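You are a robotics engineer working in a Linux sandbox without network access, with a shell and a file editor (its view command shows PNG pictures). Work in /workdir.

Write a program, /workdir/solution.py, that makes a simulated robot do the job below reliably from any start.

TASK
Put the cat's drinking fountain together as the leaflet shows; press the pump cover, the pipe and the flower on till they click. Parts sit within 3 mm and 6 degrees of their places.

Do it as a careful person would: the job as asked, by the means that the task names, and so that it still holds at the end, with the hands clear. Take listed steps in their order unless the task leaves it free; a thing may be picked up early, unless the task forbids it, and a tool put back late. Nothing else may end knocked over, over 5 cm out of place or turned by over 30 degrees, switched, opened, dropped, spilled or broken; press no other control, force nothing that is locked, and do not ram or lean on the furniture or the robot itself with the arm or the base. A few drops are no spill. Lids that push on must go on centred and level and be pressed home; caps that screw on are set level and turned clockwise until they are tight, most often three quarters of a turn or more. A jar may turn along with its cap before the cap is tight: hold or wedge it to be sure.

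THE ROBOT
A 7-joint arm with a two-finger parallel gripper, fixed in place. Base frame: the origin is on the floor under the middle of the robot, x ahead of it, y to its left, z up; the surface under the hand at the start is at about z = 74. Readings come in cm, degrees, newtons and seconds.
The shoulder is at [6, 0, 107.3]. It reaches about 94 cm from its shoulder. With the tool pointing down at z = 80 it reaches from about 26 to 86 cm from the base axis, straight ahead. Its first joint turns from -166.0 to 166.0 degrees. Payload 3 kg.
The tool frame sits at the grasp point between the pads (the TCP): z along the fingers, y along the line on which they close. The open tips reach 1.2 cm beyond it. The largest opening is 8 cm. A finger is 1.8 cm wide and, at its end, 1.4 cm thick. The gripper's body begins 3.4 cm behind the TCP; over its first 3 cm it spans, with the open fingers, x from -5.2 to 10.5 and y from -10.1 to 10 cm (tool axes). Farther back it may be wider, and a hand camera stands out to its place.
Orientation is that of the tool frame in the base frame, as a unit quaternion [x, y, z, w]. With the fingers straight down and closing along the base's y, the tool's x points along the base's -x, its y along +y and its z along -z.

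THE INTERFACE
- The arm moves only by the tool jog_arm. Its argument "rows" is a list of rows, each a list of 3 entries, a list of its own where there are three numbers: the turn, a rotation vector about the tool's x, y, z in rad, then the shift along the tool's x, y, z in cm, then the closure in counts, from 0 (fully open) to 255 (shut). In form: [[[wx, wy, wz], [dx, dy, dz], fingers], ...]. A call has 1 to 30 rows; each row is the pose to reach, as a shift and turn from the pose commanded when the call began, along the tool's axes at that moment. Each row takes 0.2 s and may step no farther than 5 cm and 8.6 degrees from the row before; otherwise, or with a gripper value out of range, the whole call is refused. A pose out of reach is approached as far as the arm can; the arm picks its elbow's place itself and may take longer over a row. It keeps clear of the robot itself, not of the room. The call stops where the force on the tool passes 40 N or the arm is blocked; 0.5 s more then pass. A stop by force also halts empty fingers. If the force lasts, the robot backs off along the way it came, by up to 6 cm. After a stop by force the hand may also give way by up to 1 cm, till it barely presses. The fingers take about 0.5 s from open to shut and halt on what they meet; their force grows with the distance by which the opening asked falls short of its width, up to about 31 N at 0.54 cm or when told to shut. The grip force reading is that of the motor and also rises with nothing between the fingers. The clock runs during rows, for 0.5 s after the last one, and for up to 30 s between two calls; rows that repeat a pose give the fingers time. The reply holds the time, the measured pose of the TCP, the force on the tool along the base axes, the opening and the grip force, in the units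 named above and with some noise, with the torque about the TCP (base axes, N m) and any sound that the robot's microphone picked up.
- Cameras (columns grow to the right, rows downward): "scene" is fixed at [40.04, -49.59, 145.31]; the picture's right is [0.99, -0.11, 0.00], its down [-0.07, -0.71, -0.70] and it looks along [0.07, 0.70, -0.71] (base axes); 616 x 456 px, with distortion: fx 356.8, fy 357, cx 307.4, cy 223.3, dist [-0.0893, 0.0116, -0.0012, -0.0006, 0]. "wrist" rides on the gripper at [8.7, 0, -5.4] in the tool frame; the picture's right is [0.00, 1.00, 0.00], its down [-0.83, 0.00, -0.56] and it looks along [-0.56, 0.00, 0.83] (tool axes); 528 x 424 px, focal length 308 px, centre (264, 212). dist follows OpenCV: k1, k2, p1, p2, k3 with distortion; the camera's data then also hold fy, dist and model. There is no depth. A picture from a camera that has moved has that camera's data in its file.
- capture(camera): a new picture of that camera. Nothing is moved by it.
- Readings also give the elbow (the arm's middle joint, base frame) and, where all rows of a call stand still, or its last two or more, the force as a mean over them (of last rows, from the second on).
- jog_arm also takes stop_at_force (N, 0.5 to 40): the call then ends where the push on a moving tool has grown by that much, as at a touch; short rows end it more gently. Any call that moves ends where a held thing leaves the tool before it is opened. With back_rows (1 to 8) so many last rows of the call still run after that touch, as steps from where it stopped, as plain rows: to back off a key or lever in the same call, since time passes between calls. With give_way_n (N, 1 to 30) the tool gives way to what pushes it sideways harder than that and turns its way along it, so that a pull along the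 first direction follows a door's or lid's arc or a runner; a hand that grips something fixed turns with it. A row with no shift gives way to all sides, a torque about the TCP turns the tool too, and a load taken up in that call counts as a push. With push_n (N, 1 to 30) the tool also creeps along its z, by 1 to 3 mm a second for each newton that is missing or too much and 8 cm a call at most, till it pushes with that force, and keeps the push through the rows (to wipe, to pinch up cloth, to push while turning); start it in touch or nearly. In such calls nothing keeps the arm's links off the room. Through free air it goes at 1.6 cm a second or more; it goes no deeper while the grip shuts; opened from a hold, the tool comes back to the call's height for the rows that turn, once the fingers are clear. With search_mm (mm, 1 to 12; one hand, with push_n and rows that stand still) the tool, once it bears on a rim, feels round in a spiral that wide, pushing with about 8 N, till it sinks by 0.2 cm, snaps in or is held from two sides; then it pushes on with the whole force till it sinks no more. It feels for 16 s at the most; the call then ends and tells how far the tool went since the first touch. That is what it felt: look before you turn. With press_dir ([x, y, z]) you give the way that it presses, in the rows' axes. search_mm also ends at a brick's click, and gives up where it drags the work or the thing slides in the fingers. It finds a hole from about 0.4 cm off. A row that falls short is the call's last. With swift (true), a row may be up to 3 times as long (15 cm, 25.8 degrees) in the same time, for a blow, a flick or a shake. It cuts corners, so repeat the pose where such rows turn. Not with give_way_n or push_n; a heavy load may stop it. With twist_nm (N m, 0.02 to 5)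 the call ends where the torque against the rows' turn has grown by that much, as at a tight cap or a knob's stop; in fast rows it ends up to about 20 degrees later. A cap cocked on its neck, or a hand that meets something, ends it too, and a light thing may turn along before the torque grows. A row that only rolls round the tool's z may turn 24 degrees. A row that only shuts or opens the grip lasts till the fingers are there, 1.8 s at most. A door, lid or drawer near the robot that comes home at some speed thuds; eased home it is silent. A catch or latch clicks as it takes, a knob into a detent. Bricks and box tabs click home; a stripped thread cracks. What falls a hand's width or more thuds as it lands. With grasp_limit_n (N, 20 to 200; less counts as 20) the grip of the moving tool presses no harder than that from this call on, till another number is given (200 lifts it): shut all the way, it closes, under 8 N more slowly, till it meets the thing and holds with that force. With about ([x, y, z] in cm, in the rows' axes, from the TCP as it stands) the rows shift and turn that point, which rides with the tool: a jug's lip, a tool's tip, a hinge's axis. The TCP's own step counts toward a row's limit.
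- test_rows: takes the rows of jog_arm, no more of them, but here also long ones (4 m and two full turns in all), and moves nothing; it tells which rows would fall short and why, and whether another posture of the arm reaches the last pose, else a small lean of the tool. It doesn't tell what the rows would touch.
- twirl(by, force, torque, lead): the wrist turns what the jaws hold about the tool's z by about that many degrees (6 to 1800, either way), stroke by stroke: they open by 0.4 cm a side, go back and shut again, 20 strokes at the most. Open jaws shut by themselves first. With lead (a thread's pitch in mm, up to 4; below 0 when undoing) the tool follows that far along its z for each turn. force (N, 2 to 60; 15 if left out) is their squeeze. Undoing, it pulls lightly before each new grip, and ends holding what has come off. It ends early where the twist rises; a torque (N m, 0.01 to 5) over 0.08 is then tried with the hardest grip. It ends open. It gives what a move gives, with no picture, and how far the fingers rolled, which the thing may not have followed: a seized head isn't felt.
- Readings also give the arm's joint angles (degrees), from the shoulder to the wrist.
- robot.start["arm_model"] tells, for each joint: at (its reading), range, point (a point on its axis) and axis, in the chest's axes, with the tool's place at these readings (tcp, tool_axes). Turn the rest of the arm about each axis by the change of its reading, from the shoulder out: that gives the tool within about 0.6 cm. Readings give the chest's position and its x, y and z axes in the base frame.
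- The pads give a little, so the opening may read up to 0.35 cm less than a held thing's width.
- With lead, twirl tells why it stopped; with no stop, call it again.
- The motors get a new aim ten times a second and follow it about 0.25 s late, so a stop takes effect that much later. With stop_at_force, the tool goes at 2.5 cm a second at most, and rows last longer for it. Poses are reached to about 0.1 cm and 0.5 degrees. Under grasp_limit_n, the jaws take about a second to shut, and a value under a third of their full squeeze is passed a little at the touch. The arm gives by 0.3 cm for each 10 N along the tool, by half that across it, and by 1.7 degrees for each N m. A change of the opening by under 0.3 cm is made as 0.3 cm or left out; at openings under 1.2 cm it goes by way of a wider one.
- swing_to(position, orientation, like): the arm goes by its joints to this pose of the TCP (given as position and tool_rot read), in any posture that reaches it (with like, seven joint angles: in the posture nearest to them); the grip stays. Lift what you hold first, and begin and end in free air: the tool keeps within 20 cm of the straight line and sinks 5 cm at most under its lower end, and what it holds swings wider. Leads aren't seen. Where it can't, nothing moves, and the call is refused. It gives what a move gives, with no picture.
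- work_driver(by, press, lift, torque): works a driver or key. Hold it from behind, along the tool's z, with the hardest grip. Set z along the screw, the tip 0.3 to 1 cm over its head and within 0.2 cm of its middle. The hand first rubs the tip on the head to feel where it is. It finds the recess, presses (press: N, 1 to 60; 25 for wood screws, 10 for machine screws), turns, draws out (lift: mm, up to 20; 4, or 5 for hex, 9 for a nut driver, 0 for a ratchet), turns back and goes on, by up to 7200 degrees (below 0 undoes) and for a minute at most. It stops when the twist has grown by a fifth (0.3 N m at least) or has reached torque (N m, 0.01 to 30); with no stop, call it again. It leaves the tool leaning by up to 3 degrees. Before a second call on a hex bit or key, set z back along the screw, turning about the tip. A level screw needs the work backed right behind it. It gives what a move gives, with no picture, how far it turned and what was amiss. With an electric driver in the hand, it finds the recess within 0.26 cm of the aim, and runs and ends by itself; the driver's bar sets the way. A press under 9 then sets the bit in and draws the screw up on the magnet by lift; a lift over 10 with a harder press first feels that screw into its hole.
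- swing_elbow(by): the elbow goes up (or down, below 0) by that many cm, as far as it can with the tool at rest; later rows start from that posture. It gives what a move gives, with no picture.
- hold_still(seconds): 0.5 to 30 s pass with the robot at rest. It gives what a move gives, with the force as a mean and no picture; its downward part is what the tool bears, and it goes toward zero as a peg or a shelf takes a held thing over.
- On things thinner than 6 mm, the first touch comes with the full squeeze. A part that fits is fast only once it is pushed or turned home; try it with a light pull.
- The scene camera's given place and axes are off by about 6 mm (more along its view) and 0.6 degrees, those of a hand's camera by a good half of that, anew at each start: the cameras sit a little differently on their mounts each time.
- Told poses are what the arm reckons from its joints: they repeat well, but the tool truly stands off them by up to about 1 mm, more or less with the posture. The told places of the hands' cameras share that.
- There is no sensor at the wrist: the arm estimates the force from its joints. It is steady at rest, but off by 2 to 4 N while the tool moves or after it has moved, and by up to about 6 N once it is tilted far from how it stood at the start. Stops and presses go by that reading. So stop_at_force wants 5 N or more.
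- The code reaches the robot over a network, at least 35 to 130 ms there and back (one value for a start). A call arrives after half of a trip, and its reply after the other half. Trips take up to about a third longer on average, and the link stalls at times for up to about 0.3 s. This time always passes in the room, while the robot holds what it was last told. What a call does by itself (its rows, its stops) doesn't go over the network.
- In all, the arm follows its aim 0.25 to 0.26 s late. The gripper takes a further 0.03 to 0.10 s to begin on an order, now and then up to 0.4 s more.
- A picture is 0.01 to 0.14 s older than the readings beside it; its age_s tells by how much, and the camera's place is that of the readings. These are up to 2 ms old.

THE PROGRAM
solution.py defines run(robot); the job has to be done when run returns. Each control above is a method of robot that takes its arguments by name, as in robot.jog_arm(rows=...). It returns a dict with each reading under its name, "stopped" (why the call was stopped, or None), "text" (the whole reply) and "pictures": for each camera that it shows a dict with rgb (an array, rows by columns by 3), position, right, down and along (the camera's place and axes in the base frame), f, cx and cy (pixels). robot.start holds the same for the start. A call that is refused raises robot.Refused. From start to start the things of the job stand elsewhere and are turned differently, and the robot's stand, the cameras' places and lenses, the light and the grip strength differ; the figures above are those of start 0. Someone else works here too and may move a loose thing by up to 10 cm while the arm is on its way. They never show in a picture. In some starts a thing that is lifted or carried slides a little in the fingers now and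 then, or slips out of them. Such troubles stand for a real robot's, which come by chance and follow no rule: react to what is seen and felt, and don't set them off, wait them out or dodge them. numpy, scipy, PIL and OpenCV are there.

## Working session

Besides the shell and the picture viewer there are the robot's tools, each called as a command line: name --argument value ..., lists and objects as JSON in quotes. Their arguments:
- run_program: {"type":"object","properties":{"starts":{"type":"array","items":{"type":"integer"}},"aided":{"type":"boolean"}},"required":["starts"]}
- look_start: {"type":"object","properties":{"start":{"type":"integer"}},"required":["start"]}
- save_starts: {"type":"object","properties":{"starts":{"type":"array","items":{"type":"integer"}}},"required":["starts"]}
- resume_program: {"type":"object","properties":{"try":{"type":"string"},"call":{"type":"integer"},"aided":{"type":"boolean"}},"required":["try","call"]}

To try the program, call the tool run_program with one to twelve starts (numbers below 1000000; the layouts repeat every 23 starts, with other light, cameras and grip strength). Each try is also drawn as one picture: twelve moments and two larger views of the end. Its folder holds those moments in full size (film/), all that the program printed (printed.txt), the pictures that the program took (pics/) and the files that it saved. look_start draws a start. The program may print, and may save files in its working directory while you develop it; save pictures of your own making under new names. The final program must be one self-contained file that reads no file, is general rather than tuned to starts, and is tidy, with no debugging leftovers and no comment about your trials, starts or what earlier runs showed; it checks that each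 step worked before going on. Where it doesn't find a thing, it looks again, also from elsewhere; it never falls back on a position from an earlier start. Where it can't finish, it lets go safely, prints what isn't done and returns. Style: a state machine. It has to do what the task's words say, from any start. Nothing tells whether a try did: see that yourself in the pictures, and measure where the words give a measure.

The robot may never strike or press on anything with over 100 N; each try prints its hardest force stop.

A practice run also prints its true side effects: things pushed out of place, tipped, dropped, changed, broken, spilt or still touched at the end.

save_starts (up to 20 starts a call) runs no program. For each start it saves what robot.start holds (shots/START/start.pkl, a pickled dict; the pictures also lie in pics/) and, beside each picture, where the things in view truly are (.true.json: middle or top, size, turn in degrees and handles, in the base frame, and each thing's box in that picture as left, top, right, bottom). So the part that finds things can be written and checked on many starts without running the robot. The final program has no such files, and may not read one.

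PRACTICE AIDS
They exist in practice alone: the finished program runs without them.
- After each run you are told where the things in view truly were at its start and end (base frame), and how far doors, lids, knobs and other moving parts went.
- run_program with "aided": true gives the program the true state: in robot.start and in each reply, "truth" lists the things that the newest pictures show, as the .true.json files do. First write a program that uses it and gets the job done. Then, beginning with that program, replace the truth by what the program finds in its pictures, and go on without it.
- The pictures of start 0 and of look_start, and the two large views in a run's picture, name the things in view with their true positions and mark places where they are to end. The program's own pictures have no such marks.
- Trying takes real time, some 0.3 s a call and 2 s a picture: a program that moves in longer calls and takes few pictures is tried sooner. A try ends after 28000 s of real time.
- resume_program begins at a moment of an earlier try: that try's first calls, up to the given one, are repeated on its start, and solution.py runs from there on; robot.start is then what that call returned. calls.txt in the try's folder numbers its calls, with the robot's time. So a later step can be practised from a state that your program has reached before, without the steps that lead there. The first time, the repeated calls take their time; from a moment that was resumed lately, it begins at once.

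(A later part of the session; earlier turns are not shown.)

```bash
cd /workdir; ls; wc -l src/*; cat build.sh; cat src/a_model.py
```

```text
allparts.pkl
build.sh
cal0.npy
calib0.py
calib1.py
calib2.py
ed.py
explore1.py
explore2.py
explore3.py
explore4.py
explore5.py
explore6.py
geo.py
geofit.py
layouts.py
lg.py
lib.py
lib2.py
mech1.py
mech2.py
mech3.py
mech4.py
mkres.py
mont.py
off.py
ov.py
pics
runs
rz.py
seg.sh
sh.py
shots
sm.sh
solution.py
src
src_old
start0
t1.py
t10.py
t11.py
t12.py
t13.py
t2.py
t20.py
t21.py
t22.py
t23.py
t3.py
t4.py
t5.py
t6.py
t7.py
t8.py
t9.py
x0.py
x1.py
xa.py
xa2.py
xb.py
xrig.py
   292 src/a_model.py
   490 src/b_vision.py
   360 src/c_arm.py
   174 src/d_plan.py
   686 src/e_job.py
    91 src/z_dev.py
  2093 total
#!/bin/bash
cd /workdir
S="src/a_model.py src/b_vision.py src/c_arm.py src/d_plan.py src/e_job.py"
if [ "$1" = final ]; then cat $S > solution.py
else cat $S src/z_dev.py $1 > solution.py; fi
python -c "import solution" && wc -l solution.py
"""Assembles the cat fountain: pump, impeller, cover, foam ring, pipe, tray, filters, dish, flower.

Lengths are in cm, angles in degrees, forces in N. A part's pose is the middle of its foot and
its rotation; every measure of a part counts from that foot.
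"""
from contextlib import suppress
from dataclasses import dataclass, field, replace
from enum import Enum, auto
from functools import cached_property, lru_cache
from itertools import chain, product, takewhile

import cv2
import numpy as np
from scipy.ndimage import binary_fill_holes, map_coordinates
from scipy.optimize import least_squares, linear_sum_assignment
from scipy.spatial.transform import Rotation as Rot

TABLE = 74.0
SHOULDER = np.array([6.0, 0.0, 107.3])
UP = np.array([0.0, 0.0, 1.0])


# ---------------------------------------------------------------- geometry

def turn(axis, degrees):
    return Rot.from_euler(axis, degrees, degrees=True)


def heading(degrees):
    a = np.radians(degrees)
    return np.stack([np.cos(a), np.sin(a), 0 * a], -1)


def bearing(way):
    return float(np.degrees(np.arctan2(way[1], way[0])))


def unit(way):
    return way / (np.linalg.norm(way) + 1e-12)


def azimuth(point):
    return bearing(point - SHOULDER)


def radius(point):
    return apart(point, SHOULDER)


def apart(a, b):
    return float(np.hypot(a[0] - b[0], a[1] - b[1]))


def at_height(point, z):
    return np.array([point[0], point[1], z], float)


def wrap(degrees, period=360.0):
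    return (degrees + period / 2) % period - period / 2


def circle(r, z, count, centre=(0.0, 0.0)):
    return r * heading(np.arange(count) * 360.0 / count) + [centre[0], centre[1], z]


@dataclass(frozen=True)
class Pose:
    p: np.ndarray
    rot: Rot = field(default_factory=Rot.identity)

    def __mul__(self, other):
        return Pose(self.apply(other.p), self.rot * other.rot)

    def apply(self, points):
        return np.asarray(points, float) @ self.rot.as_matrix().T + self.p

    def local(self, points):
        return (np.asarray(points, float) - self.p) @ self.rot.as_matrix()

    def inv(self):
        return Pose(self.local(np.zeros(3)), self.rot.inv())

    @property
    def axis(self):
        return self.rot.apply(UP)

    @property
    def tilt(self):
        return float(np.degrees(np.arccos(np.clip(self.axis[2], -1, 1))))

    @property
    def yaw(self):
        return bearing(self.rot.apply([1.0, 0.0, 0.0]))

    def shifted(self, shift):
        return Pose(self.p + shift, self.rot)

    def turned_from(self, other):
        """The angle between this pose's axis and the other's."""
        return float(np.degrees(np.arccos(np.clip(self.axis @ other.axis, -1, 1))))


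@dataclass(frozen=True)
class Tube:
    outer: float
    inner: float
    low: float
    high: float

    def distance(self, points):
        r = np.hypot(points[..., 0], points[..., 1])
        across = np.maximum(r - self.outer, self.inner - r) if self.inner else r - self.outer
        along = np.maximum(self.low - points[..., 2], points[..., 2] - self.high)
        return outside(np.stack([across, along], -1))

    def hides(self, points, eye, skin=0.03):
        ray = eye - points
        rise = np.where(np.abs(ray[:, 2]) < 1e-9, 1e-9, ray[:, 2])
        ends = (np.array([[self.low + skin], [self.high - skin]]) - points[:, 2]) / rise
        first, last = np.maximum(ends.min(0), 0), np.minimum(ends.max(0), 1)
        nearest = -(points[:, :2] * ray[:, :2]).sum(1) / ((ray[:, :2] ** 2).sum(1) + 1e-12)
        r = [np.linalg.norm(points[:, :2] + t[:, None] * ray[:, :2], axis=1)
             for t in (first, last, np.clip(nearest, first, last))]
        return (first < last) & (r[2] < self.outer - skin) & (np.maximum(r[0], r[1]) > self.inner + skin)


@dataclass(frozen=True)
class Box:
    low: tuple
    high: tuple
    rot: Rot = field(default_factory=Rot.identity)

    def distance(self, points):
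        points = points @ self.rot.as_matrix()
        return outside(np.maximum(self.low - points, points - self.high))

    def hides(self, points, eye, skin=0.03):
        start, ray = points @ self.rot.as_matrix(), (eye - points) @ self.rot.as_matrix()
        ray = np.where(np.abs(ray) < 1e-9, 1e-9, ray)
        a, b = (np.add(self.low, skin) - start) / ray, (np.subtract(self.high, skin) - start) / ray
        return np.maximum(np.minimum(a, b).max(1), 0) < np.minimum(np.maximum(a, b).min(1), 1)

    def edges(self, spacing):
        """Points along the twelve edges and the edges' directions."""
        points, ways = [], []
        for i in range(3):
            j, k = (i + 1) % 3, (i + 2) % 3
            count = max(1, round((self.high[i] - self.low[i]) / spacing))
            for a in (self.low[j], self.high[j]):
                for b in (self.low[k], self.high[k]):
                    line = np.empty((count, 3))
                    line[:, i] = self.low[i] + (np.arange(count) + 0.5) / count * (self.high[i] - self.low[i])
                    line[:, j], line[:, k] = a, b
                    points.append(line)
                    ways.append(np.tile(np.eye(3)[i], (count, 1)))
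        return self.rot.apply(np.vstack(points)), self.rot.apply(np.vstack(ways))


def outside(excess):
    """Signed distance to a solid, from how far a point lies beyond each pair of its faces."""
    return np.linalg.norm(np.maximum(excess, 0), axis=-1) + np.minimum(excess.max(-1), 0)


def skin(solids):
    """Points over the edges and walls of solids."""
    return np.vstack([s.edges(1.0)[0] if isinstance(s, Box) else
                      np.vstack([circle(s.outer, z, 4 * int(2 + s.outer))
                                 for z in np.linspace(s.low, s.high, 2 + int((s.high - s.low) / 1.5))])
                      for s in solids])


def hidden(points, eye, blockers):
    """Which points a (solids, pose) blocker hides from an eye."""
    covered = np.zeros(len(points), bool)
    for solids, pose in blockers:
        local_points, local_eye = pose.local(points), pose.local(eye)
        for solid in solids:
            covered |= solid.hides(local_points, local_eye)
    return covered


# ---------------------------------------------------------------- what the things look like

@dataclass(frozen=True)
class Shape:
    solids: tuple          # Tubes and Boxes that make up the thing
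    rims: tuple = ()       # (r, z): circles that show as edges
    petals: tuple = ()     # (r, z, swell): rims that swell and shrink once in each period
    walls: tuple = ()      # (r, low, high): round walls whose outline shows
    blades: tuple = ()     # Boxes whose edges show
    dots: tuple = ()       # printed holes, as points
    period: float = 0.0    # the turn after which it looks the same; 0 for a round thing
    patches: tuple = ()    # (r, z, arc facing the camera, colour, lightness against the table or None)
    surround: tuple = ()   # (r, z near, z far): the outline round which the table shows
    deck: float = 0.0      # the height of a flat top on which other things can lie
    rests: tuple = (0,)    # the tilts at which it can rest, upright first
    steady: float = 5.0    # from up to this tilt it settles upright

    @cached_property
    def points(self):
        return skin(self.solids)

    @cached_property
    def middle(self):
        return self.points[:, 2].max() / 2 * UP

    @cached_property
    def size(self):
        return float(np.linalg.norm(self.points - self.middle, axis=1).max())

    @cached_property
    def diagonal(self):
        """The slope from one side of its foot to the other side of its top."""
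        return bearing([np.hypot(*self.points[:, :2].T).max(), self.middle[2]])

    def foot_height(self, tilts):
        """How high its foot is over what it touches when it is tilted so far."""
        tilts = np.radians(tilts)[..., None]
        return (np.hypot(*self.points[:, :2].T) * np.sin(tilts) - self.points[:, 2] * np.cos(tilts)).max(-1)

    def resting(self, place, tilt=0.0, yaw=0.0):
        """Its pose when it rests with its middle over a place and its head towards yaw."""
        rot = Rot.from_euler('ZY', [yaw, tilt], degrees=True)
        return Pose(at_height(place - rot.apply(self.middle), place[2] + self.foot_height(tilt)), rot)


VANES = tuple(Box((-1.05, -0.08, 2.2), (1.05, 0.08, 3.2), turn('z', a)) for a in (0, 60, 120))
WELL_OFFSET = 4.6
STAND_TOP = 0.6
CARD = Box((-21.0, 0.0, -0.2), (21.0, 29.7, 0.0), turn('x', 63.1))

SHAPES = {
    'basin': Shape(
        (Tube(8.99, 8.38, 0, 7.7), Tube(8.89, 8.48, 7.7, 7.8), Tube(8.9, 0, 0, 0.6), Tube(8.9, 7.79, 0, 5.62),
         Tube(2.3, 1.9, 0.6, 1.4)),
        rims=((8.99, 7.7), (8.38, 7.7)),
        patches=((8.3, 7.8, 360, 'blue', None), (7.0, 7.8, 360, 'blue', None)),
        surround=(9.9, 0, 7.8), deck=0.6),
    'pump': Shape(
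        (Tube(1.78, 0.72, 0.92, 2.83), Tube(1.72, 0, 0, 0.92), Tube(1.2, 0.72, 2.83, 3.15)),
        rims=((1.78, 2.83), (1.72, 0.04), (0.72, 3.15), (1.2, 3.15), (1.78, 0.92)), walls=((1.77, 0.5, 2.8),),
        patches=((1.4, 2.8, 360, 'plain', -0.7), (0.4, 3.1, 360, 'plain', -1.5), (1.7, 0.8, 120, 'plain', -0.8)),
        surround=(2.2, 0, 2.9), rests=(0, 90, 180), steady=12.0),
    'impeller': Shape(
        (Tube(0.65, 0, 0, 1.9), Tube(0.28, 0, 1.9, 3.2)) + VANES,
        rims=((0.65, 0.0),), walls=((0.65, 0, 1.9),), blades=VANES, period=60.0,
        patches=((0.3, 3.0, 360, 'yellow', None), (0.6, 2.8, 360, 'yellow', None), (0.3, 0.4, 120, 'any', -0.8)),
        surround=(1.45, 0.3, 3.0), rests=(0, 80, 180), steady=4.0),
    'cover': Shape(
        (Tube(1.8, 0, 0, 1.82), Tube(1.7, 0, 1.82, 1.9), Tube(0.48, 0, 1.9, 3.09)),
        rims=((1.8, 1.82), (1.81, 0.02), (0.27, 3.09)), walls=((1.8, 0, 1.82), (0.48, 1.9, 3.0)),
        patches=((1.4, 1.9, 360, 'plain', 0.1), (0.8, 1.9, 360, 'plain', 0.1), (1.7, 0.6, 120, 'plain', -0.15)),
        surround=(2.2, 0, 2.0), rests=(0, 90, 137), steady=12.0),
    'ring': Shape(
        (Tube(2.8, 1.87, 0.14, 2.02), Tube(2.55, 2.1, 0, 2.2)),
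        rims=((2.8, 2.02), (1.87, 2.02), (2.81, 0.14), (1.87, 0.12)), walls=((2.8, 0.1, 2.0),),
        patches=((2.3, 2.2, 360, 'blue', None), (2.6, 0.8, 120, 'blue', None)),
        surround=(3.1, 0, 2.2), rests=(0, 90), steady=15.0),
    'pipe': Shape(
        (Tube(0.8, 0.53, 0, 6.16),),
        rims=((0.8, 6.16), (0.52, 6.13), (0.81, 0.03), (0.52, 0.03)), walls=((0.8, 0, 6.2),),
        patches=((0.4, 0.8, 120, 'plain', 0.3), (0.4, 2.5, 120, 'plain', 0.45), (0.4, 4.4, 120, 'plain', 0.45)),
        surround=(1.2, 0, 6.2), rests=(0, 90), steady=2.5),
    'tray': Shape(
        (Tube(8.27, 7.85, 0, 1.2), Tube(8.27, 0.85, 0, 0.4), Tube(1.38, 0.85, 0, 2.0)),
        rims=((8.27, 1.2), (8.27, 0.0), (0.85, 2.0)), period=180.0,
        dots=(np.delete(circle(7.0, 0.41, 24), [0, 12], 0),
              circle(1.2, 0.41, 8, (WELL_OFFSET, 0)), circle(1.2, 0.41, 8, (-WELL_OFFSET, 0))),
        patches=((7.8, 1.2, 360, 'plain', 0.5), (5.5, 0.4, 360, 'plain', 0.55), (2.5, 0.4, 360, 'plain', 0.55)),
        surround=(8.65, 0, 1.2), deck=0.4),
    'filter': Shape(
        (Tube(2.19, 0, 0.07, 1.39), Tube(2.05, 0, 0, 1.5)),
        rims=((2.19, 1.39), (2.19, 0.07)), walls=((2.19, 0, 1.4),),
        patches=((1.75, 1.5, 360, 'plain', -0.2), (1.1, 1.5, 360, 'plain', -0.1), (2.1, 0.6, 120, 'plain', -0.85)),
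        surround=(2.55, 0, 1.5), rests=(0, 90), steady=15.0),
    'dish': Shape(
        (Tube(8.9, 0.9, 0.5, 0.9), Tube(8.9, 8.5, 0.5, 1.4), Tube(1.5, 0.9, 0, 2.8)),
        rims=((8.9, 1.4),), period=18.0, dots=(circle(7.4, 0.9, 20),),
        patches=((8.4, 1.0, 360, 'plain', None), (5.5, 0.9, 360, 'plain', None), (3.0, 0.9, 360, 'plain', None)),
        surround=(9.4, 0.4, 1.4), deck=0.9),
    'flower': Shape(
        (Tube(1.2, 0.83, 0, 1.5), Tube(1.9, 0, 1.5, 1.66), Tube(2.5, 1.9, 1.5, 1.78), Tube(1.15, 0, 1.66, 2.08),
         Tube(0.85, 0, 2.08, 2.4)),
        rims=((0.26, 2.4), (1.15, 1.68), (1.16, 2.08), (1.2, 0.0)), petals=((2.5, 1.78, 0.2),), period=60.0,
        patches=((0.7, 2.3, 360, 'yellow', None), (1.8, 1.7, 360, 'plain', 0.55)),
        surround=(2.9, 1.0, 1.7), rests=(0, 48), steady=8.0),
    'stand': Shape(
        (Box((-6.0, -2.5, 0.0), (6.0, 2.5, STAND_TOP)), Box((-5.2, -1.6, 1.0), (5.2, 1.6, 2.2))), deck=STAND_TOP),
    'leaflet': Shape(
        (replace(CARD, low=(-21.0, 0.0, -1.0)), Box((-14.0, 7.0, 0.0), (14.0, 19.3, 13.0))),
        blades=(CARD,), period=360.0),
}
```

```bash
cd /workdir; cat src/b_vision.py
```

```text
# ---------------------------------------------------------------- pictures

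HUES = {'plain': (0.0, 0.0), 'blue': (-0.36, 0.22), 'yellow': (0.22, -0.95), 'green': (-0.2, -0.22)}


def log_colour(rgb):
    """Lightness and two colour ratios, none of which a change of exposure distorts."""
    v = np.log(cv2.GaussianBlur(rgb.astype(np.float32), (0, 0), 0.7) + 8)
    return np.dstack([v.mean(2), v[..., 0] - v[..., 1], v[..., 2] - v[..., 1]])


def pick(image, uv):
    """Values of an image at points; outside of it they are NaN."""
    flat = uv.reshape(-1, 2)
    return map_coordinates(image, [flat[:, 1], flat[:, 0]], order=1, cval=np.nan).reshape(uv.shape[:-1])


def finger_solids(gap):
    """Both fingers in the tool frame."""
    half = gap / 2
    return tuple(Box(*np.sort([[-width, side * (half + near), top], [width, side * (half + far), tip]], 0))
                 for side in (-1, 1)
                 for width, near, far, top, tip in ((1.05, -0.1, 1.6, -1.2, 1.35), (1.15, 0.2, 2.7, -3.6, -1.0)))


@dataclass
class View:
    """A picture of the wrist camera, with the poses of the camera and the tool."""
    rgb: np.ndarray
    camera: Pose
    focal: float
    centre: np.ndarray
    tool: Pose
    gap: float
    white: np.ndarray = None
    table_hue: np.ndarray = None
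    before: 'View' = None    # an earlier picture from the same place
    squash: float = 1.0      # narrows the model of a thing that the fingers squeeze

    def project(self, points):
        if self.squash < 1:
            points = self.tool.apply(self.tool.local(points) * [1, self.squash, 1])
        q = self.camera.local(points)
        return q[..., :2] / np.maximum(q[..., 2:], 1e-3) * self.focal + self.centre

    def on_level(self, uv, z):
        rays = self.camera.rot.apply(np.c_[(uv - self.centre) / self.focal, np.ones(len(uv))])
        return self.camera.p + rays * ((z - self.camera.p[2]) / np.minimum(rays[:, 2], -1e-3))[:, None]

    def inside(self, uv, border=0):
        return np.all((uv >= border) & (uv <= np.subtract(self.rgb.shape[1::-1], 1 + border)), -1)

    def shows(self, points, blockers=(), border=3):
        """Which points lie in the picture, hidden neither by a finger nor by a (solids, pose) blocker."""
        covered = hidden(points, self.camera.p, [(finger_solids(self.gap), self.tool), *blockers])
        return self.inside(self.project(points), border) & ~covered

    @cached_property
    def colours(self):
        """For each colour, how much each pixel is of it; 'light' is the lightness against the table."""
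        colour = log_colour(self.rgb)
        hue = colour[..., 1:] - self.white
        far = {name: ((hue - h) ** 2).sum(2) for name, h in {**HUES, 'table': self.table_hue}.items()}
        least = np.minimum.reduce(list(far.values()))
        weight = {name: np.exp((least - d) / 0.03) for name, d in far.items()}
        total = sum(weight.values())
        maps = {name: (w / total).astype(np.float32) for name, w in weight.items()}
        wood = maps['table'] > 0.5
        maps['light'] = colour[..., 0] - np.median(colour[..., 0][wood] if wood.mean() > 0.03 else colour[..., 0])
        maps['any'] = np.ones_like(maps['light'])
        maps['ground'] = maps['table'] + maps['green']
        return {name: np.where(self.fingers, np.float32('nan'), m) for name, m in maps.items()}

    @cached_property
    def novelty(self):
        """For each pixel, from -1 where it is as it was before to 1 where it has changed; 0 with no earlier picture."""
        if self.before is None:
            return np.zeros(self.rgb.shape[:2], np.float32)
        height, width = self.rgb.shape[:2]
        corners = np.float32([[0, 0], [width, 0], [0, height / 2], [width, height / 2]])
        earlier = self.before.project(self.on_level(corners, TABLE + 3)).astype(np.float32)
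        then = cv2.warpPerspective(log_colour(self.before.rgb), cv2.getPerspectiveTransform(earlier, corners),
                                   (width, height), borderMode=cv2.BORDER_REPLICATE)
        now = log_colour(self.rgb)
        now -= np.median(now - then, (0, 1))
        beyond = np.maximum(now - cv2.dilate(then, np.ones((3, 3))), cv2.erode(then, np.ones((3, 3))) - now)
        return np.clip(beyond.max(2) / 0.05 - 1, -1, 1)

    @cached_property
    def is_wood(self):
        return np.linalg.norm(log_colour(self.rgb)[..., 1:] - self.white - self.table_hue, axis=2) < 0.17

    @cached_property
    def fingers(self):
        mask = np.zeros(self.rgb.shape[:2], np.uint8)
        for box in finger_solids(self.gap):
            corners = self.project(self.tool.apply(box.edges(0.2)[0]))
            cv2.fillConvexPoly(mask, cv2.convexHull(np.round(corners).astype(np.int32)), 1)
        return mask > 0

    @cached_property
    def slopes(self):
        smooth = cv2.GaussianBlur(self.rgb.astype(np.float32), (0, 0), 0.9)
        level = cv2.GaussianBlur(smooth.mean(2), (0, 0), 3.0)[..., None] + 25
        return [cv2.Sobel(smooth, cv2.CV_32F, dx, 1 - dx, ksize=1) / (2 * level) for dx in (1, 0)]

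    def edge_strength(self, uv, normals):
        """Contrast across the given directions; uv is points by samples by 2."""
        uv = uv.astype(np.float32)
        gx, gy = (cv2.remap(g, uv[..., 0], uv[..., 1], cv2.INTER_LINEAR) for g in self.slopes)
        across = gx * normals[:, None, :1] + gy * normals[:, None, 1:]
        along = gy * normals[:, None, :1] - gx * normals[:, None, 1:]
        return np.maximum(np.linalg.norm(across, axis=2) - np.linalg.norm(along, axis=2), 0)

    @cached_property
    def dark_dots(self):
        grey = cv2.cvtColor(self.rgb, cv2.COLOR_RGB2GRAY).astype(np.float32)
        paper = cv2.morphologyEx(grey, cv2.MORPH_CLOSE, cv2.getStructuringElement(cv2.MORPH_ELLIPSE, (25, 25)))
        depth = (paper - grey) / (paper + 1)
        count, labels, stats, _ = cv2.connectedComponentsWithStats((depth > 0.38).astype(np.uint8))
        found = []
        for i in range(1, count):
            x, y, w, h, area = stats[i]
            whole = x > 1 and y > 1 and x + w < grey.shape[1] - 1 and y + h < grey.shape[0] - 1
            if whole and 3 < area < 480 and area > 0.5 * w * h and max(w, h) < 3 * min(w, h):
                window = np.s_[y - 1:y + h + 1, x - 1:x + w + 1]
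                near = cv2.dilate((labels[window] == i).astype(np.uint8), np.ones((3, 3)))
                m = cv2.moments(np.maximum(depth[window] - 0.18, 0) * near)
                found.append([x - 1 + m['m10'] / m['m00'], y - 1 + m['m01'] / m['m00']])
        return np.array(found).reshape(-1, 2)


# ---------------------------------------------------------------- finding things by their colours

def likeness(view, shape, feet):
    """How well an upright thing at each of these places would explain the picture, 0 to 1."""
    away = feet[:, :2] - view.camera.p[:2]
    away = np.degrees(np.arctan2(away[:, 1], away[:, 0]))[:, None]

    def sample(colour, r, z, angles):
        uv = view.project(feet[:, None] + r * heading(away + angles) + np.multiply.outer(z, UP))
        return pick(view.colours[colour], uv)

    score = np.ones(len(feet))
    for r, z, arc, colour, light in shape.patches:
        angles = 180 + arc * ((np.arange(14) + 0.5) / 14 - 0.5)
        score *= np.nan_to_num(sample(colour, r, z, angles), nan=0.5).mean(1)
        if light is not None:
            seen = np.nan_to_num(sample('light', r, z, angles), nan=light).mean(1)
            score *= 1 / (1 + ((seen - light) / (0.45 + 0.25 * abs(light))) ** 4)
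    r, near, far = shape.surround
    angles = np.arange(20) * 18.0
    heights = near + (far - near) * np.clip(0.5 + np.cos(np.radians(angles)), 0, 1)
    return score * np.nan_to_num(sample('ground', r, heights, angles), nan=0.5).mean(1) ** 2


def candidates(view, kind, z):
    """The likeliest places of an upright thing whose foot is at height z, as (score, foot), best first."""
    shape = SHAPES[kind]
    r, height, _, colour, _ = shape.patches[0]
    size = shape.surround[0]
    step = 6 if size > 5 else 2
    mask = cv2.dilate((view.colours[colour] > 0.5).astype(np.uint8), np.ones((5, 5)))
    if kind == 'ring':
        mask = cv2.morphologyEx(mask, cv2.MORPH_CLOSE, np.ones((91, 91)))
    feet = view.on_level(np.argwhere(mask[::step, ::step])[:, ::-1] * float(step), z + height)
    cell = 0.5 if size > 5 else 0.25
    feet = np.unique(np.round(feet[np.hypot(*(feet - SHOULDER)[:, :2].T) < 100, :2] / cell), axis=0) * cell
    feet = np.c_[feet, np.full(len(feet), z)]
    scores = likeness(view, shape, feet) if len(feet) else np.zeros(0)
    found = []
    while len(found) < 4 and scores.max(initial=0) > 0.08:
        foot = feet[scores.argmax()]
        if view.shows(foot[None] + height * UP)[0]:
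            found.append((float(scores.max()), foot))
        scores[np.hypot(*(feet - foot)[:, :2].T) < 1.5 * size] = 0
    return found


# ---------------------------------------------------------------- measuring things by edges and dots

def outline(view, shape, pose, blockers):
    """The edge points of a thing that the picture shows, in the thing's frame, and their normals in the picture."""
    eye = pose.local(view.camera.p)
    spacing = 4 * np.linalg.norm(eye) / view.focal
    points, ways = [], []
    for r, z in shape.rims:
        spokes = circle(1.0, 0.0, int(np.clip(2 * np.pi * r / spacing, 20, 160)))
        points.append(r * spokes + z * UP)
        ways.append(np.cross(UP, spokes))
    for r, z, swell in shape.petals:
        angles = np.arange(0.0, 360.0, 5.0)
        curve = (r + swell * np.cos(2 * np.pi * angles / shape.period))[:, None] * heading(angles) + z * UP
        points.append(curve)
        ways.append(np.roll(curve, -1, 0) - np.roll(curve, 1, 0))
    for r, low, high in shape.walls:
        if np.hypot(*eye[:2]) > 1.05 * r:
            heights = np.linspace(low, high, int(np.clip((high - low) / spacing, 4, 40)))[1:-1]
            for side in (-1, 1):
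                angle = bearing(eye) + side * np.degrees(np.arccos(r / np.hypot(*eye[:2])))
                points.append(r * heading(angle) + heights[:, None] * UP)
                ways.append(np.tile(UP, (len(heights), 1)))
    for blade in shape.blades:
        edge_points, edge_ways = blade.edges(spacing)
        points.append(edge_points)
        ways.append(edge_ways)
    points, ways = np.vstack(points), np.vstack(ways)
    seen = view.shows(pose.apply(points), [(shape.solids, pose), *blockers], border=5)
    points, ways = points[seen], ways[seen]
    along = view.project(pose.apply(points + 0.01 * ways)) - view.project(pose.apply(points))
    along /= np.linalg.norm(along, axis=1, keepdims=True) + 1e-12
    return points, along[:, ::-1] * [1, -1]


def best_shift(view, shape, pose, shifts, blockers):
    """Of the given shifts of a thing, the one that lays its outline on the most edges: (score, pose)."""
    points, normals = outline(view, shape, pose, blockers)
    if len(points) < 8:
        return 0.0, pose
    strength = view.edge_strength(view.project(pose.apply(points)[:, None] + shifts), normals)
    score = (strength / (strength + 0.04)).mean(0)
    return float(score.max()), pose.shifted(shifts[score.argmax()])


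def edge_matches(view, shape, pose, blockers, reach):
    """Model points, the edges found beside them, normals and weights."""
    points, normals = outline(view, shape, pose, blockers)
    if not len(points):
        return points, normals, normals, np.zeros(0)
    uv = view.project(pose.apply(points))
    steps = np.arange(-reach - 1, reach + 1.5)
    strength = view.edge_strength(uv[:, None] + steps[:, None] * normals[:, None], normals)
    before, here, after = strength[:, :-2], strength[:, 1:-1], strength[:, 2:]
    peaks = np.where((here >= before) & (here > after), here, 0)
    best = (np.arange(len(uv)), (peaks / (1 + (steps[1:-1] / reach) ** 2)).argmax(1))
    bend = np.minimum(before[best] - 2 * here[best] + after[best], -1e-6)
    offset = steps[1:-1][best[1]] + np.clip((before[best] - after[best]) / (2 * bend), -0.5, 0.5)
    return points, uv + offset[:, None] * normals, normals, peaks[best] ** 2 / (peaks[best] ** 2 + 0.03 ** 2)


def dot_pairs(view, shape, pose, blockers, reach):
    """The model's dots that have a dark dot within reach (cm), those dots, and how many should show."""
    points = np.vstack(shape.dots)
    points = points[view.shows(pose.apply(points + 0.1 * UP), [(shape.solids, pose), *blockers])]
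    if not len(points) or not len(view.dark_dots):
        return points[:0], np.zeros((0, 2)), len(points)
    world = pose.apply(points)
    gaps = np.linalg.norm(view.project(world)[:, None] - view.dark_dots, axis=2)
    near = gaps.min(1) < reach * view.focal / np.linalg.norm(world - view.camera.p, axis=1)
    return points[near], view.dark_dots[gaps.argmin(1)[near]], len(points)


def dot_matches(view, shape, pose, blockers, reach):
    points, found, _ = dot_pairs(view, shape, pose, blockers, reach)
    normals = np.tile(np.eye(2), (len(points), 1))
    return np.repeat(points, 2, 0), np.repeat(found, 2, 0), normals, np.full(len(normals), 12.0)


def align_dots(view, shape, pose, spread):
    """The shift and turn of a thing that lays the most of its dots on dark dots."""
    model = np.vstack(shape.dots)
    eye = pose.local(view.camera.p)
    rays = np.c_[(view.dark_dots - view.centre) / view.focal, np.ones(len(view.dark_dots))]
    rays = (pose.rot.inv() * view.camera.rot).apply(rays).reshape(-1, 3)
    seen = (eye + rays * ((model[0, 2] - eye[2]) / np.minimum(rays[:, 2], -1e-3))[:, None])[:, :2]
    cells = int(2 * spread / 0.15) + 3
    best = (0.0, pose)
    for yaw in np.arange(0, shape.period, 1.0):
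        shifts = (seen[:, None] - turn('z', yaw).apply(model)[:, :2]).reshape(-1, 2)
        votes, xs, ys = np.histogram2d(*shifts.T, cells, [[-0.075 * cells, 0.075 * cells]] * 2)
        votes = cv2.GaussianBlur(votes, (3, 3), 0.9, borderType=cv2.BORDER_CONSTANT)
        i, j = np.unravel_index(votes.argmax(), votes.shape)
        if votes[i, j] > best[0]:
            best = (votes[i, j], pose * Pose(np.array([xs[i] + 0.075, ys[j] + 0.075, 0.0]), turn('z', yaw)))
    return best[1]


FLAT = (1.0, 0.001, 0.001)   # how free a fit is: across (cm), in height (cm), in tilt (degrees)
FREE = (1.0, 1.0, 20.0)


@dataclass(order=True)
class Fit:
    pose: Pose = field(compare=False)
    support: float   # the share of the expected edges or dots that the pictures bear out


def measure(views, shape, guess, freedom=FLAT, spread=0.4, blockers=(), plane=np.eye(3)[:2]):
    """Fits a thing's pose to pictures, from a guess that is off by at most spread in a plane."""
    pose = guess
    if shape.dots:
        pose = align_dots(views[0], shape, guess, spread)
    elif spread:
        steps = np.arange(-spread, spread + 1e-6, max(0.05, spread / 14))
        shifts = np.stack(np.meshgrid(steps, steps), -1).reshape(-1, 2) @ plane
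        turns = np.arange(0, shape.period, 5.0) if 0 < shape.period < 360 else [0.0]
        pose = max((best_shift(views[0], shape, Pose(guess.p, guess.rot * turn('z', a)), shifts, blockers)
                    for a in turns), key=lambda found: found[0])[1]
    start = pose
    across, height, tilt = freedom
    swivel = 20.0 if 10 < guess.tilt < 170 else 0.001
    sigma = np.r_[across, across, height, np.radians([tilt, tilt, swivel, 20.0 if shape.period else 0.001])]

    def moved(x):
        rot = Rot.from_rotvec(x[3:6]) * start.rot * Rot.from_rotvec(x[6] * UP)
        return Pose(start.apply(shape.middle) + x[:3] - rot.apply(shape.middle), rot)

    def errors(x, matches):
        now = moved(x)
        return np.concatenate([((v.project(now.apply(points)) - found) * normals).sum(1)
                               for v, (points, found, normals, _) in zip(views, matches)])

    x = np.zeros(7)
    for reach in (5, 4, 3, 2, 2):
        if shape.dots:
            matches = [dot_matches(v, shape, pose, blockers, 0.08 * reach) for v in views]
        else:
            matches = [edge_matches(v, shape, pose, blockers, reach) for v in views]
        weights = np.concatenate([m[3] for m in matches])
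        if len(weights) < 8:
            return Fit(guess, 0.0)
        slope = np.stack([(errors(x + 1e-4 * e, matches) - errors(x, matches)) / 1e-4 for e in np.eye(7)], 1)
        for _ in range(3):
            error = errors(x, matches)
            w = weights / (1 + (error / (0.35 * reach)) ** 2)
            x = x - np.linalg.solve(slope.T @ (w[:, None] * slope) + np.diag(sigma ** -2),
                                    slope.T @ (w * error) + x / sigma ** 2)
        pose = moved(x)
    if shape.dots:
        pairs = [dot_pairs(v, shape, pose, blockers, 0.08) for v in views]
        return Fit(pose, sum(len(p[0]) for p in pairs) / max(8, sum(p[2] for p in pairs)))
    return Fit(pose, float(np.mean((np.abs(errors(x, matches)) < 1.3) * weights)))


# ---------------------------------------------------------------- taking stock of the table

def find_leaflet(views):
    """The pose of the middle of the card's lower edge, or None."""
    edge, rise = np.linspace(-20, 20, 21), np.linspace(1, 13, 9)
    sides = [np.c_[0 * rise + side, rise, 0 * rise] for side in (-20.2, 20.2, -22.0, 22.0)]
    card = CARD.rot.apply(np.vstack([np.c_[edge, 0 * edge + 1, 0 * edge], *sides[:2]]))
    around = np.vstack([np.c_[edge, 0 * edge - 1, 0 * edge], CARD.rot.apply(np.vstack(sides[2:]))])

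    def best(places):
        score = np.zeros(len(places))
        along, back = heading(places[:, 2])[:, None], heading(places[:, 2] + 90)[:, None]
        for points, sign in ((card, -1), (around, 1)):
            world = (places * [1, 1, 0] + TABLE * UP)[:, None] + points[:, :1] * along + points[:, 1:2] * back
            seen = np.array([pick(v.colours['table'], v.project(world + points[:, 2:] * UP)) for v in views])
            score += sign * (np.nansum(seen - 0.5, 0) / np.maximum(np.isfinite(seen).sum(0), 1)).mean(1)
        return places[score.argmax()], score.max()

    def grid(*axes):
        return np.stack(np.meshgrid(*axes), -1).reshape(-1, 3)

    r, angle, skew = grid(np.arange(56, 98, 1.2), np.arange(-66, 76, 1.5), np.arange(-27, 28, 3.0)).T
    place, _ = best(np.c_[(r[:, None] * heading(angle) + SHOULDER)[:, :2], angle - 90 + skew])
    place, score = best(place + grid(np.arange(-3, 3.1, 0.5), np.arange(-3, 3.1, 0.5), np.arange(-4, 4.1)))
    if score < 0.45:
        return None
    return measure(views, SHAPES['leaflet'], Pose(at_height(place, TABLE), turn('z', place[2])), spread=0).pose


def find_table(views, things, margin=8.0):
    """Points of the table top within the arm's reach and well inside its edges."""
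    corner = np.array([0.0, -100.0, TABLE])
    plan = corner + np.dstack(np.meshgrid(np.arange(110.0), np.arange(200.0), [0.0]))
    seen = np.array([pick(np.where(v.fingers, np.nan, v.is_wood), v.project(plan)) for v in views])
    wood = np.nansum(seen - 0.5, 0) > 0
    top = cv2.morphologyEx(wood.astype(np.uint8), cv2.MORPH_OPEN, cv2.getStructuringElement(cv2.MORPH_ELLIPSE, (9, 9)))
    under = np.vstack([circle(8.0, 0.0, 12, p) for p in things]) - corner
    cv2.fillConvexPoly(top, cv2.convexHull(np.round(under[:, :2]).astype(np.int32)), 1)
    labels = cv2.connectedComponents(top)[1]
    top = binary_fill_holes(labels == labels[tuple(under.mean(0)[1::-1].astype(int))])
    inside = cv2.distanceTransform(top.astype(np.uint8), cv2.DIST_L2, 5) > margin
    return [p for p in plan[::2, ::2][inside[::2, ::2]] if 38 < radius(p) < 77]


def find_stand(views, near):
    """The pose of the green stand that is near a point, or None."""
    points = np.vstack([v.on_level(np.argwhere(v.colours['green'] > 0.8)[:, ::-1] * 1.0, TABLE + STAND_TOP)
                        for v in views])[:, :2]
    points = np.unique(np.round(points / 0.3), axis=0) * 0.3
    for reach in (11.0, 7.0):
        points = points[np.hypot(*(points - near[:2]).T) < reach]
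        if len(points) < 50:
            return None
        near = points.mean(0)
    way = np.linalg.svd(points - near, full_matrices=False)[2][0]
    return Pose(at_height(near, TABLE), turn('z', bearing(way)))


@lru_cache(maxsize=None)
def from_afar(kind):
    """A thing's shape without the dots, which show only from close by."""
    shape = SHAPES[kind]
    return replace(shape, dots=(), period=0.0) if shape.dots else shape


def sightings(views, kind, z=TABLE):
    """Upright things of a kind that the pictures show, as (score, pose), best first."""
    shape, found = from_afar(kind), []
    spotted = sorted(((*c, i) for i, v in enumerate(views) for c in candidates(v, kind, z)), key=lambda c: -c[0])
    for score, foot, i in spotted[:6]:
        if score > 0.15:
            fit = measure(views[i:i + 1], shape, Pose(foot), spread=1.5 if shape.surround[0] > 5 else 0.5)
            found.append((fit.support * np.sqrt(score), fit.pose))
    return sorted(found, key=lambda f: -f[0])


# ---------------------------------------------------------------- finding a part that may have tumbled

class Patch:
    """A square of a picture round a place, with the evidence of each pixel for an unknown thing."""
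    HALF = 36

    def __init__(self, view, centre, reach, blockers):
        self.view = view
        self.cell = reach / self.HALF
        steps = np.arange(-self.HALF, self.HALF + 1) * self.cell * view.focal / view.camera.local(centre)[2]
        self.pixels = view.project(centre) + np.stack(np.meshgrid(steps, steps), -1)
        self.ground = view.on_level(self.pixels.reshape(-1, 2), TABLE)
        known = self.cover(blockers)
        free = cv2.dilate(known, np.ones((3, 3))) == 0
        lit = np.clip(2 * pick(view.colours['light'], self.pixels) + 1.7, 0.5, 1)
        foreign = np.nan_to_num(1 - 2 * lit * pick(view.colours['ground'], self.pixels))
        self.evidence = np.where(free, foreign, np.nan_to_num(pick(view.novelty, self.pixels))).astype(np.float32)

    def cover(self, blockers):
        return hidden(self.ground, self.view.camera.p, blockers).reshape(self.pixels.shape[:2]).astype(np.float32)

    def match(self, shape, pose):
        """The shift of a thing that covers the most evidence: (score, pose)."""
        scores = cv2.filter2D(self.evidence, -1, self.cover([(shape.solids, pose)]), borderType=cv2.BORDER_CONSTANT)
        best = np.unravel_index(scores.argmax(), scores.shape)
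        ends = self.view.on_level(np.array([self.pixels[self.HALF, self.HALF], self.pixels[best]]),
                                  pose.apply(shape.middle)[2])
        return float(scores.max()), pose.shifted(ends[1] - ends[0])

    def overlap(self, shape, pose):
        """How well a thing's silhouette agrees with the evidence, 0 to 1."""
        cover = self.cover([(shape.solids, pose)])
        band = cv2.dilate(cover, np.ones((2 * round(0.7 / self.cell) + 1,) * 2)) - cv2.dilate(cover, np.ones((3, 3)))
        thing, table = np.maximum(self.evidence, 0), np.maximum(-self.evidence, 0)
        right = (cover * thing).sum() + 20
        return float(right / (right + (cover * table).sum() + (band * thing).sum()))


def stands_out(view, shape, pose, blockers):
    """How well a thing's silhouette agrees with what the known things leave unexplained, 0 to 1."""
    centre = pose.apply(shape.middle)
    if not view.shows(centre[None], border=0)[0]:
        return 0.0
    return Patch(view, centre, 1.2 * shape.size + 1, blockers).overlap(shape, pose)


def confirm(view, shape, guess, spread, blockers):
    """Measures a resting thing; the support counts its silhouette as well as its edges."""
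    fit = measure([view], shape, guess, spread=spread, blockers=blockers)
    return Fit(fit.pose, fit.support * stands_out(view, shape, fit.pose, blockers))


def recognise(view, shape, place, blockers):
    """The best fit of a thing that rests near a place, whichever way up."""
    patch = Patch(view, shape.resting(place).apply(shape.middle), 1.2 * shape.size + 1.5, blockers)
    guesses = []
    for tilt in shape.rests:
        yaws = range(0, 360, 15) if tilt % 180 else [0]
        matches = sorted((patch.match(shape, shape.resting(place, tilt, yaw)) for yaw in yaws), key=lambda m: -m[0])
        guesses += [pose for _, pose in matches[:6]]
    return max(confirm(view, shape, guess, 0.5 if shape.size < 5 else 1.5, blockers) for guess in guesses)


def strays(view, shape, blockers, level):
    """The places on a level at which something of about a thing's size shows that no known thing explains."""
    pixels = np.stack(np.meshgrid(np.arange(0.0, view.rgb.shape[1], 2), np.arange(0.0, view.rgb.shape[0], 2)), -1)
    ground = view.on_level(pixels.reshape(-1, 2), TABLE)
    known = hidden(ground, view.camera.p, blockers).reshape(pixels.shape[:2]).astype(np.uint8)
    mask = np.where(cv2.dilate(known, np.ones((5, 5))), view.novelty[::2, ::2] > 0,
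                    view.colours['ground'][::2, ::2] < 0.5)
    count, labels = cv2.connectedComponents(cv2.morphologyEx(mask.astype(np.uint8), cv2.MORPH_OPEN, np.ones((3, 3))))
    places = []
    for i in range(1, count):
        middle = view.on_level(pixels[labels == i].mean(0)[None], level + min(1.2, shape.middle[2]))[0]
        area = (labels == i).sum() * (2 * view.camera.local(middle)[2] / view.focal) ** 2
        if radius(middle) < 100 and 0.15 < area / shape.size ** 2 < 6:
            places.append(middle)
    return places
```

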